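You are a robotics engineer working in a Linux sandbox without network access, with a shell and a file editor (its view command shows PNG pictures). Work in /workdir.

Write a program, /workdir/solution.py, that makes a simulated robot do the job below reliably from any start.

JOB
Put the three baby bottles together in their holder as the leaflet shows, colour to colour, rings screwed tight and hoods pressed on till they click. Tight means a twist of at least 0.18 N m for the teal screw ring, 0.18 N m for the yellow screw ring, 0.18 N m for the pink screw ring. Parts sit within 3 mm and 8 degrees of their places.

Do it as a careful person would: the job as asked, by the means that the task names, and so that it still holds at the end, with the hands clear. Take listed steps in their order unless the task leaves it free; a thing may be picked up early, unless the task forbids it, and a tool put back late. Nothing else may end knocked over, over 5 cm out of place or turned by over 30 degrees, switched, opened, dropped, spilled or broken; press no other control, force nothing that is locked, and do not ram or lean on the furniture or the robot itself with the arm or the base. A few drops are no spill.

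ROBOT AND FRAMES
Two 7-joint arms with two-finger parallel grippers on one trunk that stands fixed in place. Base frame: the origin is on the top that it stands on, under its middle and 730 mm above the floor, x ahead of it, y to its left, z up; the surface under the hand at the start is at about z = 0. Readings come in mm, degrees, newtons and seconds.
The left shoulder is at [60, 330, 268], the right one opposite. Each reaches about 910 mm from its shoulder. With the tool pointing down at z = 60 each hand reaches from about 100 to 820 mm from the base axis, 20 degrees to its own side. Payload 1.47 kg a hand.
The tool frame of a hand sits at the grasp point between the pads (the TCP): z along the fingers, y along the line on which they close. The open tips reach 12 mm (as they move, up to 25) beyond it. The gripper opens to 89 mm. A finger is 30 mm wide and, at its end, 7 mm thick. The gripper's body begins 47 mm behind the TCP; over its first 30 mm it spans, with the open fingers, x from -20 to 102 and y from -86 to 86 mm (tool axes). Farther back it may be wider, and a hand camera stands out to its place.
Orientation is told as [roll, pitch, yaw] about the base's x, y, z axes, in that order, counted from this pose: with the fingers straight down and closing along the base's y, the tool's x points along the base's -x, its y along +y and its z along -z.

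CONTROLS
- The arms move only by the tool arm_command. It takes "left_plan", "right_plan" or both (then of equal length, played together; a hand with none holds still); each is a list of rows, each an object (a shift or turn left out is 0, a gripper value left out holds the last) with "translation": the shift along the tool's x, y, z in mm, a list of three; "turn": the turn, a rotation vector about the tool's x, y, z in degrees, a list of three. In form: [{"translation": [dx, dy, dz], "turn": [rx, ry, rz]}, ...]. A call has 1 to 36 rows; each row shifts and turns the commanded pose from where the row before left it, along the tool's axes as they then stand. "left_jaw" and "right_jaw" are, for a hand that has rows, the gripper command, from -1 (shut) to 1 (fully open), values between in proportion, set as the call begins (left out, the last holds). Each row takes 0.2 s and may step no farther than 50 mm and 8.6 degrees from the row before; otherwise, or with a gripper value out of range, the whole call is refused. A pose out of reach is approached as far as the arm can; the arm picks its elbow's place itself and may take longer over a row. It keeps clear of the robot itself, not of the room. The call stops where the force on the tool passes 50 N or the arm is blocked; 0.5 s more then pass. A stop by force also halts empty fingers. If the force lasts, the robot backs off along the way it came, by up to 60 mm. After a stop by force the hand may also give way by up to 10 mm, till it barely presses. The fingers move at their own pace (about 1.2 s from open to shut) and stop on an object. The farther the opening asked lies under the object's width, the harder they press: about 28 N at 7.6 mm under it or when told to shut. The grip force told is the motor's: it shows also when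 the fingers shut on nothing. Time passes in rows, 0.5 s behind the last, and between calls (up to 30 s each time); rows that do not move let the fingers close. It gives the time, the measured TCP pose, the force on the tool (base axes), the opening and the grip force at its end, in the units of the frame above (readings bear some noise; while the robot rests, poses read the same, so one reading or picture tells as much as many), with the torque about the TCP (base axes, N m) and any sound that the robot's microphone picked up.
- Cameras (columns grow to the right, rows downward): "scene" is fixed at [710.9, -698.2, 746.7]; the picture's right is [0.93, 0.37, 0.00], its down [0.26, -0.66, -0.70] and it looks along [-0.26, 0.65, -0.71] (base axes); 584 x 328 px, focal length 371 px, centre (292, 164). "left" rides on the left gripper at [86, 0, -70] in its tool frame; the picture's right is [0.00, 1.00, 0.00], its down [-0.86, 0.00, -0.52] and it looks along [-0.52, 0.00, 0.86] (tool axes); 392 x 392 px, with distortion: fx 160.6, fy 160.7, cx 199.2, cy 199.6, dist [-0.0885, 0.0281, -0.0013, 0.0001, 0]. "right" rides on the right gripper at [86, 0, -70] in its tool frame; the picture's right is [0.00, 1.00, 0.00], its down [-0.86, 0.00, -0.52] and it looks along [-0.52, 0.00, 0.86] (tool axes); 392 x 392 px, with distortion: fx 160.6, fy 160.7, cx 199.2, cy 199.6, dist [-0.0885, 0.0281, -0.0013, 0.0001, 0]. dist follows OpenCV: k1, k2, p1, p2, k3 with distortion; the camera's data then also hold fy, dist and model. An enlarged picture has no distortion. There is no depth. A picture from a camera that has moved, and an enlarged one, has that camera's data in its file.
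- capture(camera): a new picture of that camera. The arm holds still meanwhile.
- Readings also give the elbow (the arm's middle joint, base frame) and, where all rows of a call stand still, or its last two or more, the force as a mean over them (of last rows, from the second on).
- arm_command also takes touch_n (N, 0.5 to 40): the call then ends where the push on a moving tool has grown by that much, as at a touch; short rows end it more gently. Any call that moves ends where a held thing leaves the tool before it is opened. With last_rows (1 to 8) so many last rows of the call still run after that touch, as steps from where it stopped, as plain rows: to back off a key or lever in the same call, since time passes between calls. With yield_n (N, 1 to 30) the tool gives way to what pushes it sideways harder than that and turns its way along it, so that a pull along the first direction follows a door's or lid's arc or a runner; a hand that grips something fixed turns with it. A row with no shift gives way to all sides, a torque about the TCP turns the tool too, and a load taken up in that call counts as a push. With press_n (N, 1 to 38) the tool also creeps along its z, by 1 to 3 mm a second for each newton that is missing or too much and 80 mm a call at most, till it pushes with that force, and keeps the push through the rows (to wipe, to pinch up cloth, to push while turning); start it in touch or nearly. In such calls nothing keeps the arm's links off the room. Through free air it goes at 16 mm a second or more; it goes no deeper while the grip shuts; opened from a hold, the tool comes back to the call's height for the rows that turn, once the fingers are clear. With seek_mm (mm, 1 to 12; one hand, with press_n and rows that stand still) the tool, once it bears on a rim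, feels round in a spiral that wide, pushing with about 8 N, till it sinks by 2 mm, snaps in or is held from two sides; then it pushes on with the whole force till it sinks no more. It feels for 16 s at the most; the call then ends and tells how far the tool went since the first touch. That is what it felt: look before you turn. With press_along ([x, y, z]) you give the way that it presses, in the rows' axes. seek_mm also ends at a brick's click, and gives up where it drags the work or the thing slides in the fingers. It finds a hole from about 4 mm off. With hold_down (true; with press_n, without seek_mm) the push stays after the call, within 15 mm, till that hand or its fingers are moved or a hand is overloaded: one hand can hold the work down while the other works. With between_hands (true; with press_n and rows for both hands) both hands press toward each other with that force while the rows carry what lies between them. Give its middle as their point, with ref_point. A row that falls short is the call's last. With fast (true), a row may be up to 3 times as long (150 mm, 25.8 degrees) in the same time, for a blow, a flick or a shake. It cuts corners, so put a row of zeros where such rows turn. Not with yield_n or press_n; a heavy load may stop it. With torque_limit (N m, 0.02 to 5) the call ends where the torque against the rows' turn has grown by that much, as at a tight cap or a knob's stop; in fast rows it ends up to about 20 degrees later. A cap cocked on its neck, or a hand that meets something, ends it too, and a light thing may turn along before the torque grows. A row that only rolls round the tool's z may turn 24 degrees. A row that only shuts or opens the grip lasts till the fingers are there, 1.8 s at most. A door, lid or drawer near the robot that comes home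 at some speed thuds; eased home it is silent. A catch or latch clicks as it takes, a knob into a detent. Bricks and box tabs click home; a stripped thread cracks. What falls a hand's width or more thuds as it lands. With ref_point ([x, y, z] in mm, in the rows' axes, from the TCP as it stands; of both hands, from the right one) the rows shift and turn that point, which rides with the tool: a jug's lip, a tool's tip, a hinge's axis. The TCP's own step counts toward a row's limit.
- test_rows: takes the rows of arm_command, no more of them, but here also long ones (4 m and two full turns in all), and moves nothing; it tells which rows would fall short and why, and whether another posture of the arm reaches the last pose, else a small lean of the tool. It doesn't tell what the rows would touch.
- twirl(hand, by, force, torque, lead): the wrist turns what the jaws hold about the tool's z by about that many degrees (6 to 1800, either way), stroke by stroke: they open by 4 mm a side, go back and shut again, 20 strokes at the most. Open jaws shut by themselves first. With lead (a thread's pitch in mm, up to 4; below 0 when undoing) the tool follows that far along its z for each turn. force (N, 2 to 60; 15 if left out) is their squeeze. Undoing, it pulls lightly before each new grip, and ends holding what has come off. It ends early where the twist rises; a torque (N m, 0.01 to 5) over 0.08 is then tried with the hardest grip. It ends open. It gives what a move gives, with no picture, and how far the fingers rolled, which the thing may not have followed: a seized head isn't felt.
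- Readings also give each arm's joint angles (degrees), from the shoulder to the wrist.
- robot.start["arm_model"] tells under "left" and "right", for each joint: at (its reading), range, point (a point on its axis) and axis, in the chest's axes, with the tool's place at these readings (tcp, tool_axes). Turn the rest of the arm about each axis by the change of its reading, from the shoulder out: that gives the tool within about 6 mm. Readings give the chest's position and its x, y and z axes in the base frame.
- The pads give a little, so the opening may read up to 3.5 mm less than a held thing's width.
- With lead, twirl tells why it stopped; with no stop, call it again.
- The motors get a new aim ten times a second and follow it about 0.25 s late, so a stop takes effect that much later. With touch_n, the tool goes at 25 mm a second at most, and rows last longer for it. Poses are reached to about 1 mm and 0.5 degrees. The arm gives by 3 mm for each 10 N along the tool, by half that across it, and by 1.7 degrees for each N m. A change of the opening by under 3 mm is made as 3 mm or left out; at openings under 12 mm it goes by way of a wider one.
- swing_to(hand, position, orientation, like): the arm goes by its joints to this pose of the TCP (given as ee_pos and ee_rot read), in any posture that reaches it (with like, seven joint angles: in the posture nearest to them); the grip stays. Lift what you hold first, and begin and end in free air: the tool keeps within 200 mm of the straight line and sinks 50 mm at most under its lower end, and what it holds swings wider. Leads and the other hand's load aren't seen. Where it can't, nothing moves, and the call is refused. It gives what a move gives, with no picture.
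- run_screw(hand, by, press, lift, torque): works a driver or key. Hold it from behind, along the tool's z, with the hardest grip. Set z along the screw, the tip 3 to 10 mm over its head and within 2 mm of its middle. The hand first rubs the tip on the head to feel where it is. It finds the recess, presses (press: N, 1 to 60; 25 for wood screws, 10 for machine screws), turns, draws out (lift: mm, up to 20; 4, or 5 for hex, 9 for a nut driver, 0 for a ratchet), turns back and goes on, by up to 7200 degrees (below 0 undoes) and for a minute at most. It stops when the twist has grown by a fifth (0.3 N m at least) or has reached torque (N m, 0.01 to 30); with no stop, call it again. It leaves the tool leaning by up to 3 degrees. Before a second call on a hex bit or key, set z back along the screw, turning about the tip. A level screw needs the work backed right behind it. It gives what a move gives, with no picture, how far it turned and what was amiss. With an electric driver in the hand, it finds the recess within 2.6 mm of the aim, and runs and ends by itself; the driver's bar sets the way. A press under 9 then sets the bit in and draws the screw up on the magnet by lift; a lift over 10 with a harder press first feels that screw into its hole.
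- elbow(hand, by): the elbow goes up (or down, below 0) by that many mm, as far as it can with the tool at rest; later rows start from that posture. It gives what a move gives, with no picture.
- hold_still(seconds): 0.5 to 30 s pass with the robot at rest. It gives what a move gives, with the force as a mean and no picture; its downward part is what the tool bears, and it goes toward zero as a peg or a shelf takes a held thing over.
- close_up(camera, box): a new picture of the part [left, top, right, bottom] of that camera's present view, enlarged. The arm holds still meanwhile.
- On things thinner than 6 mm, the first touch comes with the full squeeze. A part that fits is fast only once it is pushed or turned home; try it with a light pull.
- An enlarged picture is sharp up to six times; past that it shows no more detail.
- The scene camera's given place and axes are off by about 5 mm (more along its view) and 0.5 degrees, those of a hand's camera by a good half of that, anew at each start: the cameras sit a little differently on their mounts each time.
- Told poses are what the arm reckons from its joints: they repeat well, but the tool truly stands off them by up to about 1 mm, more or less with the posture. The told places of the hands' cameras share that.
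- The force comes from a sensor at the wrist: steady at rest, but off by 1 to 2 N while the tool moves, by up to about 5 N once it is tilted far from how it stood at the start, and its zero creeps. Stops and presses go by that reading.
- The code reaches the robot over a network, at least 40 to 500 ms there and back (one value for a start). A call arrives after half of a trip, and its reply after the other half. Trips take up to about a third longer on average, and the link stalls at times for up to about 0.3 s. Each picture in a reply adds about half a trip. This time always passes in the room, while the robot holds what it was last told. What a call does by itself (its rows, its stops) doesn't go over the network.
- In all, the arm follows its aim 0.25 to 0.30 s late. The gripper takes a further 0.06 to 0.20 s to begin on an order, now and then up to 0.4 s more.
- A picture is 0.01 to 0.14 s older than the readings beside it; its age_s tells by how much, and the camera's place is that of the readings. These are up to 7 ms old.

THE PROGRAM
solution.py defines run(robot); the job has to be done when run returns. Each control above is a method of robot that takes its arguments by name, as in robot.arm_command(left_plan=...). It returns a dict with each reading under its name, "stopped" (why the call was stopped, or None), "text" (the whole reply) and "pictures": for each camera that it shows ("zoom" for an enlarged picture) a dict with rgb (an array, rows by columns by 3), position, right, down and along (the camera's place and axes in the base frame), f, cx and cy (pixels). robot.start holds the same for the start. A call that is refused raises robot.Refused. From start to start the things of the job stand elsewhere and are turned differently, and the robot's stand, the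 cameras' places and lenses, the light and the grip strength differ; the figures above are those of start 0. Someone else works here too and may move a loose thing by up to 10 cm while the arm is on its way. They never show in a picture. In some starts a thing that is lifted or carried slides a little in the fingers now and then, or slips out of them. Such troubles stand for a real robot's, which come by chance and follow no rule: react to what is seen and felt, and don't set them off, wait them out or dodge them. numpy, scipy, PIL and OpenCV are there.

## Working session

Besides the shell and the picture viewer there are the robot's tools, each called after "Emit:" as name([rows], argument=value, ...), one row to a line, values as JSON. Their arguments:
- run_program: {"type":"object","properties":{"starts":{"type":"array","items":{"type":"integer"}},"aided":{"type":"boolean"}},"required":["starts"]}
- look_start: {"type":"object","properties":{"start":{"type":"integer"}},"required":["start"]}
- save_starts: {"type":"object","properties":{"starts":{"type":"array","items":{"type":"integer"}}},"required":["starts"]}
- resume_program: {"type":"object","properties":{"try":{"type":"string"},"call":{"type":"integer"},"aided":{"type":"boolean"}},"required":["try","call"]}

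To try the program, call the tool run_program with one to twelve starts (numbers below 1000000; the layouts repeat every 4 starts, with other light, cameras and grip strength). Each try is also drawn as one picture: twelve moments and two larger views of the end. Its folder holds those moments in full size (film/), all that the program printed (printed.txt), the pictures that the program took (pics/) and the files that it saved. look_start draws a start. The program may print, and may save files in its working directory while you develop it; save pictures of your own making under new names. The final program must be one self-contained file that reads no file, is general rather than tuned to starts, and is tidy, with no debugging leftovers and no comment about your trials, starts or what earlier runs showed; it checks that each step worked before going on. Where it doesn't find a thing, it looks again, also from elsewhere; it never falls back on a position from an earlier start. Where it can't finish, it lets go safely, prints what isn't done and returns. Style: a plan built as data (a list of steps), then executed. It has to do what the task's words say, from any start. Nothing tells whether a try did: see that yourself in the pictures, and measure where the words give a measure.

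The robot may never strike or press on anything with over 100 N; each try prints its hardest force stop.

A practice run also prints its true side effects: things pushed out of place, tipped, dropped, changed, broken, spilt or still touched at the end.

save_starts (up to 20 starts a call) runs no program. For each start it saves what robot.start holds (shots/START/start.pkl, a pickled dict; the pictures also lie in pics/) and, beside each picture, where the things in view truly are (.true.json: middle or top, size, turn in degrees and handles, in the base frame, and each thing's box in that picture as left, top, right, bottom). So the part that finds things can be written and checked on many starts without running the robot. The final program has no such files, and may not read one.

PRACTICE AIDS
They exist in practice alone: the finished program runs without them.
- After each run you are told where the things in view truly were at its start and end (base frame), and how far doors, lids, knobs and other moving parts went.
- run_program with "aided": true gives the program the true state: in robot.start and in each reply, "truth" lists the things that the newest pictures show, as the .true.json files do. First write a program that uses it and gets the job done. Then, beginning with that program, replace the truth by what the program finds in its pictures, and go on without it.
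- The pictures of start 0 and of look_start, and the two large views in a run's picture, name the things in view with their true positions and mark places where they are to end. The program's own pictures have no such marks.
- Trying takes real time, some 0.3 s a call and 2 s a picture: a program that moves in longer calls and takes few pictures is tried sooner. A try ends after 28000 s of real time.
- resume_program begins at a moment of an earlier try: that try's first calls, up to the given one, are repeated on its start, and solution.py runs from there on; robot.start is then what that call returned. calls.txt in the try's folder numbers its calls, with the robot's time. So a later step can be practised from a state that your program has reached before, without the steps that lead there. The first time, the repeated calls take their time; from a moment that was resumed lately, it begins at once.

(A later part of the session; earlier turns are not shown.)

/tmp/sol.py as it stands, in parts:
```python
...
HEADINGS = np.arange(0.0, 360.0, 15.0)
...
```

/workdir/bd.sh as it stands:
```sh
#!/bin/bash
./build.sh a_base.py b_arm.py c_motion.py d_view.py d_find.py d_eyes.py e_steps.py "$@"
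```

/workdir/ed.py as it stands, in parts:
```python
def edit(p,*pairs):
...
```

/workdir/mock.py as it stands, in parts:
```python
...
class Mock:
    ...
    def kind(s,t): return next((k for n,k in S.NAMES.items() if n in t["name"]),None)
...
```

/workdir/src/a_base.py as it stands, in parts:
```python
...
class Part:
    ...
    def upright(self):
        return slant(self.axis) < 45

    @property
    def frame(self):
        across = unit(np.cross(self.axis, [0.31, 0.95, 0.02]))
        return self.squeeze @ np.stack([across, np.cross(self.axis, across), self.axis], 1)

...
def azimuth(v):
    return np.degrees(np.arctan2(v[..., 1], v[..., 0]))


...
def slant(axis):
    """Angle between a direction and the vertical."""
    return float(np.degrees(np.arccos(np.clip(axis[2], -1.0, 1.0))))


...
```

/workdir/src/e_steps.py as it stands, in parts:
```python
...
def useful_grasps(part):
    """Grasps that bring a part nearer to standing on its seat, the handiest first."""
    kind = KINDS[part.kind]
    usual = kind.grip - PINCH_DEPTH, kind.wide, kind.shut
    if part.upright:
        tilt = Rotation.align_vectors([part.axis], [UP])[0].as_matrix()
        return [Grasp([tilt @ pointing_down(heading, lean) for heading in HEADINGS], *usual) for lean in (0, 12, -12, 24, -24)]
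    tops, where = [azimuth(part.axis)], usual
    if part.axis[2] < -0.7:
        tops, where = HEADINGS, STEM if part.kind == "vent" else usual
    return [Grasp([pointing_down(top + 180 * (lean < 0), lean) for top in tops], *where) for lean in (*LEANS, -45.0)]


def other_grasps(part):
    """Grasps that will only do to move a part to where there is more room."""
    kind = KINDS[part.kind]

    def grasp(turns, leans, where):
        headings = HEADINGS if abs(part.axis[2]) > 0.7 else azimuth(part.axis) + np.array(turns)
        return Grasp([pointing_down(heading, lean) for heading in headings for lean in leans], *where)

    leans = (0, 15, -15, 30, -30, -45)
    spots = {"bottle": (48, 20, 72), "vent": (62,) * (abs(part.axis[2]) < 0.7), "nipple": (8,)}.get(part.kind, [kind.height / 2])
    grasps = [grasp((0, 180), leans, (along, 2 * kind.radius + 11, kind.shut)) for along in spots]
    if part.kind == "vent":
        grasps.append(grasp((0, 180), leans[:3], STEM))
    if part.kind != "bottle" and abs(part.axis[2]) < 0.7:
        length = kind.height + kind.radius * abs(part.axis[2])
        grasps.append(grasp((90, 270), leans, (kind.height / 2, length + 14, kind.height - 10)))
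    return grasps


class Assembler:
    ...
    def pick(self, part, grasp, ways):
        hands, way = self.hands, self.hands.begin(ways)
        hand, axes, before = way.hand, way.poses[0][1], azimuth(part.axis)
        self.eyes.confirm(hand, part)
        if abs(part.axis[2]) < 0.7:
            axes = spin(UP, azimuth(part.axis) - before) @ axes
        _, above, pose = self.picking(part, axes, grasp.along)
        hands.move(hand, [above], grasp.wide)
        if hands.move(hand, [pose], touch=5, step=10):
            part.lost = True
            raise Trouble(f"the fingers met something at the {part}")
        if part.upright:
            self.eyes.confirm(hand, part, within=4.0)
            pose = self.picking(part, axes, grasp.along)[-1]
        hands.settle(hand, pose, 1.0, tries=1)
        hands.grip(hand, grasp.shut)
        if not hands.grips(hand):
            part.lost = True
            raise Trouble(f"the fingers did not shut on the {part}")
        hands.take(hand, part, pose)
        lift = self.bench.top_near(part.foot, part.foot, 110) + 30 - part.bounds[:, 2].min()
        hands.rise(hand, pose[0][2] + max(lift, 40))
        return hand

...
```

```bash
cd /workdir; cat mc.py off.py ed.py py.sh rs.sh ev.sh lg.sh src/y_log.py src/y_resume.py
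```

```text
"""Monte-Carlo of the planning for fallen parts: mc.py seed count"""
from off import *
from collections import Counter
rng=np.random.default_rng(int(sys.argv[1])); RUNS=["031_start8","031_start5","031_start10","031_start7"]; tally=Counter()
ORDER=["bottle","vent","nipple","ring","hood"]
def scene(L,kind,colour):
    run=RUNS[L]; fs=sorted(glob.glob(f"/workdir/runs/{run}/s[0-9]*.pkl"))
    for f in fs:
        D=pickle.load(open(f,"rb")); P={(p["kind"],p["colour"]):p for p in D["parts"]}
        if D["surveyed"] and P[kind,colour]["stage"]==0: last=f
    A,K=load(run,int(last[-8:-4])); A.hands.holds=dict.fromkeys(S.HANDS)
    for p in A.bench.parts: p.held=False
    return A,K
def surface(p):
    c=np.array([x[:2] for x in S.SECTIONS[p.kind]],float); c=np.vstack([np.linspace(a,b,4) for a,b in zip(c,c[1:])])
    return p.to_base((c[:,None,:1]*S.level(np.arange(0,360,20.))+c[:,None,1:]*S.UP).reshape(-1,3))
def drop(A,part):
    B=A.bench; a,b=part.middle.copy(),B.base_of(part).foot
    while True:
        spot=a+(b-a)*rng.random()+np.r_[rng.normal(size=2)*90,0]; e=S.inside(B.board,spot)
        if e<-40: continue
        spot[2]=9 if e>0 else 0
        P=S.any_way_up(part,spot); u=rng.random()
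        q=P[0] if u<.1 and part.kind!="vent" else P[1] if u<.25 and part.kind not in("nipple","bottle") else P[2].turned(S.spin(S.UP,rng.random()*360))
        s=np.c_[surface(q),np.zeros(len(surface(q)))]
        g=B.gap_to_things(s,[part])
        if g>0.5 and B.gap_to_leaflet(s)>1 and all(S.gap_between(s,A.hands.pedestal(h))>0 for h in S.HANDS): part.foot,part.axis=q.foot,q.axis; return g
for n in range(int(sys.argv[2])):
    L,kind,colour=rng.integers(4),ORDER[rng.integers(5)],S.COLOURS[rng.integers(3)]
    A,K=scene(L,kind,colour); B,H=A.bench,A.hands; part=B.find(kind,colour); g=drop(A,part); t=time.time()
    head=f"L{L} {kind} {colour} at {np.round(part.middle)} tilt {S.slant(part.axis):.0f} az {S.azimuth(part.axis):.0f} gap {g:.0f} holder {B.beside_holder(part.middle):.0f}"; story=[]; ok=False
    try:
        for k in range(6):
            tg,grasp,ways=A.choose_pick(part); w=H.begin(ways); h=w.hand
            H.take(h,tg,w.poses[-1]); hold=H.holds[h]; K.q[h]=w.postures[1]; K.w[h]=grasp.shut+9; sync(A,K)
            story.append(f"{h[0]}{'' if tg is part else ':'+tg.kind} lean {S.slant(-w.poses[-1][1][:,2]):.0f} along {grasp.along:.0f} w {grasp.wide:.0f}")
            if tg is part and A.can_seat(hold): H.begin(A.ways_to_seat(h,hold)); ok=True; break
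            H.held(h); w=H.begin(A.handiest(hold,A.ways_to_put_down(h,hold))); K.q[h]=w.postures[-1]; sync(A,K); H.disown(h)
            sl=S.slant(tg.axis); P=S.any_way_up(tg,np.r_[tg.middle[:2],9]); q=P[0] if sl<35 else P[1] if sl>145 else P[2].turned(S.spin(S.UP,S.azimuth(tg.axis)))
            tg.foot,tg.axis=q.foot,q.axis; K.q[h]=w.postures[1]; K.w[h]=70; sync(A,K); story[-1]+=f" -> {sl:.0f}"
    except S.Trouble as e: story.append(str(e))
    tally[kind,ok,len(story)]+=1
    if not ok or len(story)>4 or any(":" in s for s in story) or len(sys.argv)>3: print("ok  " if ok else "FAIL",head,story,f"{time.time()-t:.0f}s",flush=True)
print(sorted(tally.items()))
"""offline planning harness: load(run, call) gives an Assembler in the saved state"""
import sys,os,re,glob,json,pickle,time,numpy as np,importlib.util
def module():
    src="\n".join(open(f"/workdir/src/{f}.py").read() for f in "a_base b_arm c_motion d_view d_find d_eyes e_steps".split())
    open("/tmp/sol.py","w").write(src)
    spec=importlib.util.spec_from_file_location("sol","/tmp/sol.py"); S=importlib.util.module_from_spec(spec); sys.modules["sol"]=S; spec.loader.exec_module(S); return S
S=module()
class Kin:
    class Refused(Exception): pass
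    def __init__(s,start):
        s.start=start; s.A={h:S.Arm(start,h) for h in S.HANDS}; s.q={h:np.array(start[h+"_joint angles"],float) for h in S.HANDS}; s.w={h:88.8 for h in S.HANDS}; s.log=[]
    def reply(s):
        r=dict(stopped=None,text="")
        for h in S.HANDS:
            p,R=s.A[h].pose(s.q[h]); r.update({h+"_ee_pos":p.tolist(),h+"_ee_rot":S.rpy_of(R).tolist(),h+"_joint angles":s.q[h].tolist(),h+"_grip_width":s.w[h]})
        return r
    def swing_to(s,hand,position,orientation,like):
        s.q[hand]=np.array(like); s.log.append((hand,np.round(like).tolist())); return s.reply()
def load(run,call,state=None):
    d=f"/workdir/runs/{run}"; K=Kin(pickle.load(open(d+"/start.pkl","rb"))); A=S.Assembler(K)
    f=state or max(g for g in glob.glob(d+"/s[0-9]*.pkl") if int(g[-8:-4])<=call); D=pickle.load(open(f,"rb"))
    for p,v in zip(A.bench.parts,D["parts"]): vars(p).update(v)
    vars(A.bench).update(D["bench"]); A.eyes.errors=D["errors"]; A.eyes.tints=D["tints"]; A.surveyed=D["surveyed"]
    for l in open(d+"/log.txt"):
        m=re.match(r"(\d+) \[\d+\] (\w) .* w([\d.]+) g.* J(\[[^]]*\])",l)
        if m and int(m[1])<=call:
            h="left" if m[2]=="l" else "right"; K.q[h]=np.array(json.loads(m[4]),float); K.w[h]=float(m[3])
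    sync(A,K); return A,K
def sync(A,K):
    A.hands.reading=K.reply(); A.hands.aim={h:A.hands.pose(h) for h in S.HANDS}
np.set_printoptions(precision=1,suppress=True,linewidth=170)
def edit(p,*pairs):
    p="/workdir/src/"+p; s=open(p).read()
    for a,b in pairs:
        if isinstance(a,tuple):
            i=s.index(a[0]); j=s.index(a[1],i) if a[1] else len(s); s=s[:i]+b+s[j:]
        else:
            assert s.count(a)==1,(p,a,s.count(a)); s=s.replace(a,b)
    open(p,'w').write(s)
#!/bin/bash
cd /workdir; PYTHONPATH=/workdir:$PYTHONPATH exec python3 "$@"
#!/bin/bash
# rs.sh run call [extra files]
sed "s/@RUN@/$1/; s/@N@/$2/" src/y_resume.py > src/y_resume_now.py; shift; shift
./bd.sh y_log.py y_resume_now.py "$@"
#!/bin/bash
# ev.sh run from to : events and fits only
awk -v a=$2 -v b=$3 '{ if ($1+0>0) n=$1+0; if (n>=a && n<=b && ($0 ~ /^(##|   )/ || $0 ~ /left the tool|thud|REFUSED/)) print n, $0 }' runs/$1/log.txt | sed 's/arm_c //; s/ J\[[^]]*\]//; s/ M\[[^]]*\]//; s/plan: //; s/; the commanded[^.]*//; s/   */ /g; s/fit_//' | cut -c1-${4:-190}
#!/bin/bash
# lg.sh run from to
awk -v a=$2 -v b=$3 '{ if ($1+0>0) n=$1+0; if (n>=a && n<=b) print }' runs/$1/log.txt | grep -v -E "^[0-9]+ (close_up|capture) *(left|right|scene)? *$" | sed 's/arm_c //; s/ J\[[^]]*\]//; s/ M\[[^]]*\]//; s/plan: //; s/stopped in row//; s/the force on the tool.*/TOUCH/; s/; the commanded.*//; s/ want .*//' | cut -c1-${4:-170}
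import pickle, time, builtins
NAMES={"vented bottle":"bottle","vent tube":"vent","bottle nipple":"nipple","screw ring":"ring","bottle hood":"hood"}
def things(truth):
    out=[]
    for t in truth or []:
        for n,k in NAMES.items():
            if n in t["name"]:
                c=t["name"].split()[0]; c=c if c in COLOURS else None
                out.append((k,c,np.array(t["centre"],float),t))
        if t["name"]=="bottle holder":
            for c,v in zip(COLOURS,(-86,0,86)): out.append(("hole",c,np.r_[t["centre"][:2],43.0]+v*level(t["yaw"]),t))
    return out
class Logged:
    """Development wrapper: logs each call."""
    def __init__(s, robot):
        s.r=robot; s.start=robot.start; s.Refused=robot.Refused; s.n=globals().get('N0',0); s.last=robot.start; s.f=open("log.txt","w"); s.truth=None
    def note(s,*a):
        s.f.write(" ".join(str(x) for x in a)+"\n"); s.f.flush()
    def __getattr__(s,name):
        fn=getattr(s.r,name)
        def call(**kw):
            s.n+=1
            try: r=fn(**kw)
            except s.Refused as e:
                s.note(s.n,name,"REFUSED",e,kw); raise
            h=kw.get("hand") or ("left" if "left_plan" in kw else "right" if "right_plan" in kw else None)
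            if h:
                s.last=r
                o={k.replace(h+"_",""):(len(v) if k.endswith("plan") else round((v+1)*44.5) if k.endswith("jaw") else v) for k,v in kw.items() if k not in("hand","position","orientation","like","press_along")}
                j=np.round(r[h+"_joint angles"]).astype(int).tolist()
                ex=f" want {np.round(kw['like']).astype(int).tolist()}" if "like" in kw and np.abs(np.array(kw["like"])-j).max()>3 else ""
                s.note(f"{s.n} [{r['time_s']:.0f}] {h[0]} {name[:5]} {o if o else ''} p{r[h+'_ee_pos']} r{r[h+'_ee_rot']} F{r[h+'_wrist_force']} M{r[h+'_moment']} w{r[h+'_grip_width']} g{r[h+'_grasp_force']} J{j}{ex}".replace("'","").replace(", ",","),(r["stopped"] or "")[:(400 if "seek_mm" in kw else 90)],r.get("heard") or "")
                if "seek_mm" in kw: s.note("   text",r["text"].split("time_s")[0][:400].replace("\n"," "))
            else:
                s.note(s.n,name,kw.get("camera",""),r.get("heard") or ""); s.truth=r.get("truth")
            s.reply=r
            return r
        return call
def off(part):
    T=[t for t in things(LOG.truth) if t[0]==part.kind and t[1] in(part.colour,None)]
    if not T: return ""
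    t=min(T,key=lambda t:np.linalg.norm(t[2]-part.middle))
    return f"err {np.round(part.middle-t[2],1).tolist()} true tilt {t[3]['tilt']} yaw {t[3]['yaw']}"
def _wrap(name):
    fn=globals()[name]
    def w(view,part,*a):
        m=fn(view,part,*a); p=m.part
        if not _depth[0] or name=="fit_fallen":
            LOG.note(f"   {name} {p.kind} {p.colour} m {m.merit:.2f} at {np.round(p.foot,1).tolist()} tilt {slant(p.axis):.0f} az {azimuth(p.axis):.0f}",off(p))
            if m.merit<1.15 or name=="fit_fallen":
                v=copy(view); v.__dict__.pop("hues",None); v.colours=np.clip(v.colours,0,255).astype(np.uint8)
                pickle.dump(dict(view=dict(vars(v),others=[vars(o) for o in v.others]),part=vars(part) if name!="fit_fallen" else [vars(q) for q in part],args=a,fit=vars(p),truth=LOG.truth),open(f"f{LOG.n:04d}_{name}_{p.kind}.pkl","wb"))
        return m
    def deep(view,part,*a):
        _depth[0]+=1
        try: return w(view,part,*a)
        finally: _depth[0]-=1
    globals()[name]=deep if name=="fit_fallen" else w
_depth=[0]
for _n in ("fit_resting","fit_fallen","fit_seated","fit_held"): _wrap(_n)
_scan=scan
def scan(view,wanted,*a):
    F=_scan(view,wanted,*a)
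    LOG.note("   scan for",len(wanted),"found",len(F),[f"{p.kind} {p.colour} {np.round(m.part.middle).tolist()} tilt {slant(m.part.axis):.0f} m {m.merit:.2f}" for p,m in F.items()] if len(F)<5 else "")
    return F
_survey=Eyes.survey
def _s(self):
    _survey(self); LOG.note("   leaflet",np.round(self.bench.leaflet,1).tolist(),"errors",{k:np.round(v,2).tolist() for k,v in self.errors.items()})
Eyes.survey=_s
_do=Assembler.do
def _d(self,step):
    pickle.dump(dict(parts=[vars(p) for p in self.bench.parts],bench={k:v for k,v in vars(self.bench).items() if k not in("parts","holes")},errors=self.eyes.errors,tints=self.eyes.tints,lenses={k:{a:b for a,b in vars(v).items() if a!="colours"} for k,v in self.eyes.lenses.items()},surveyed=self.surveyed,holds={h:v and (self.bench.parts.index(v.part),v.foot,v.axis) for h,v in self.hands.holds.items()}),open(f"s{LOG.n:04d}.pkl","wb"))
    return _do(self,step)
Assembler.do=_d
_run=run
def run(robot):
    global LOG, print
    LOG=Logged(robot); t=time.time(); c=time.process_time()
    pickle.dump(globals().get("START0",robot.start),open("start.pkl","wb"))
    def print(*a):
        LOG.note("##",*a)
        if not str(a[0]).startswith(("Next","The ")): builtins.print(f"[{LOG.n} {LOG.last['time_s']:.0f}]",*a)
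    try: _run(LOG)
    finally: print(f"real: {time.time()-t:.0f} s, cpu {time.process_time()-c:.0f} s")
RUN,N0="/workdir/runs/@RUN@",@N@
START0=pickle.load(open(RUN+"/start.pkl","rb"))
def _init(self,robot):
    D=pickle.load(open(f"{RUN}/s{N0:04d}.pkl","rb"))
    class R0: start=START0
    self.bench=Bench(); self.hands=Hands(R0,self.bench); self.eyes=Eyes(R0,self.hands,self.bench)
    self.hands.robot=self.eyes.robot=robot; self.hands.reading=robot.start; self.hands.aim={h:self.hands.pose(h) for h in HANDS}
    for p,v in zip(self.bench.parts,D["parts"]): vars(p).update(v)
    vars(self.bench).update(D["bench"]); self.eyes.errors=D["errors"]; self.eyes.tints=D["tints"]; self.surveyed=D["surveyed"]
    for h,v in D.get("holds",{}).items():
        if v: self.hands.holds[h]=Hold(self.bench.parts[v[0]],v[1],v[2])
Assembler.__init__=_init
```

```bash
cd /workdir; cat > /tmp/p.py <<'E'
from ed import edit
edit("e_steps.py",('''    spots = {"bottle": (48, 20, 72), "vent": (62,) * (abs(part.axis[2]) < 0.7), "nipple": (8,)}.get(part.kind, [kind.height / 2])
''','''    spots = {"bottle": [48, 20, 72], "vent": [62] if part.lying else [], "nipple": [8]}.get(part.kind, [kind.height / 2])
'''),
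('headings = HEADINGS if abs(part.axis[2]) > 0.7 else azimuth(part.axis) + np.array(turns)','headings = azimuth(part.axis) + np.array(turns) if part.lying else HEADINGS'),
('if part.kind != "bottle" and abs(part.axis[2]) < 0.7:','if part.kind != "bottle" and part.lying:'),
('        if abs(part.axis[2]) < 0.7:\n            axes = spin','        if part.lying:\n            axes = spin'),
('    if part.axis[2] < -0.7:\n','    if not part.lying:\n'))
edit("a_base.py",('''        return slant(self.axis) < 45
''','''        return slant(self.axis) < 45

    @property
    def lying(self):
        return 45 <= slant(self.axis) < 135
'''))
E
./py.sh /tmp/p.py; (timeout 560 ./py.sh mc.py 1 40 > /tmp/mc1.txt 2>&1 &) ; timeout 560 ./py.sh mc.py 2 40 > /tmp/mc2.txt 2>&1; cat /tmp/mc1.txt /tmp/mc2.txt | cut -c1-400
```

```text
FAIL L0 nipple yellow at [369.  14.  21.] tilt 114 az -111 gap 2 holder 27 ['neither hand can get at the nipple for the yellow bottle'] 0s
ok   L2 nipple yellow at [308.  90.  21.] tilt 114 az -87 gap 3 holder 50 ['r:ring lean 0 along 18 w 64 -> 0', 'r lean 0 along 8 w 52 -> 114', 'l lean 35 along 11 w 50 -> 25', 'r lean 12 along 11 w 50'] 6s
FAIL L0 ring pink at [508.   8.  35.] tilt 90 az 154 gap 5 holder 24 ['neither hand can get at the pink ring'] 0s
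[(('bottle', True, 1), 2), (('bottle', True, 3), 3), (('hood', True, 2), 8), (('hood', True, 3), 3), (('nipple', False, 1), 1), (('nipple', True, 2), 3), (('nipple', True, 3), 4), (('nipple', True, 4), 2), (('ring', False, 1), 1), (('ring', True, 2), 3), (('ring', True, 3), 1), (('vent', True, 1), 2), (('vent', True, 2), 7)]
ok   L1 nipple pink at [469. 197.  21.] tilt 114 az -174 gap 10 holder 49 ['l:ring lean 0 along 18 w 64 -> 0', 'l lean 0 along 8 w 52 -> 114', 'l lean 35 along 11 w 50 -> 24', 'r lean 0 along 11 w 50'] 6s
FAIL L3 ring yellow at [514. 163.  35.] tilt 90 az 152 gap 7 holder 27 ['neither hand can get at the yellow ring'] 0s
[(('bottle', True, 2), 1), (('bottle', True, 3), 5), (('hood', True, 2), 4), (('hood', True, 3), 5), (('nipple', True, 2), 1), (('nipple', True, 3), 6), (('nipple', True, 4), 2), (('ring', False, 1), 1), (('ring', True, 1), 1), (('ring', True, 3), 2), (('vent', True, 1), 3), (('vent', True, 2), 9)]
```

```bash
cd /workdir; ./bd.sh y_log.py; python3 -c "import solution"; wc -l solution.py
```

```text
2152 solution.py
```

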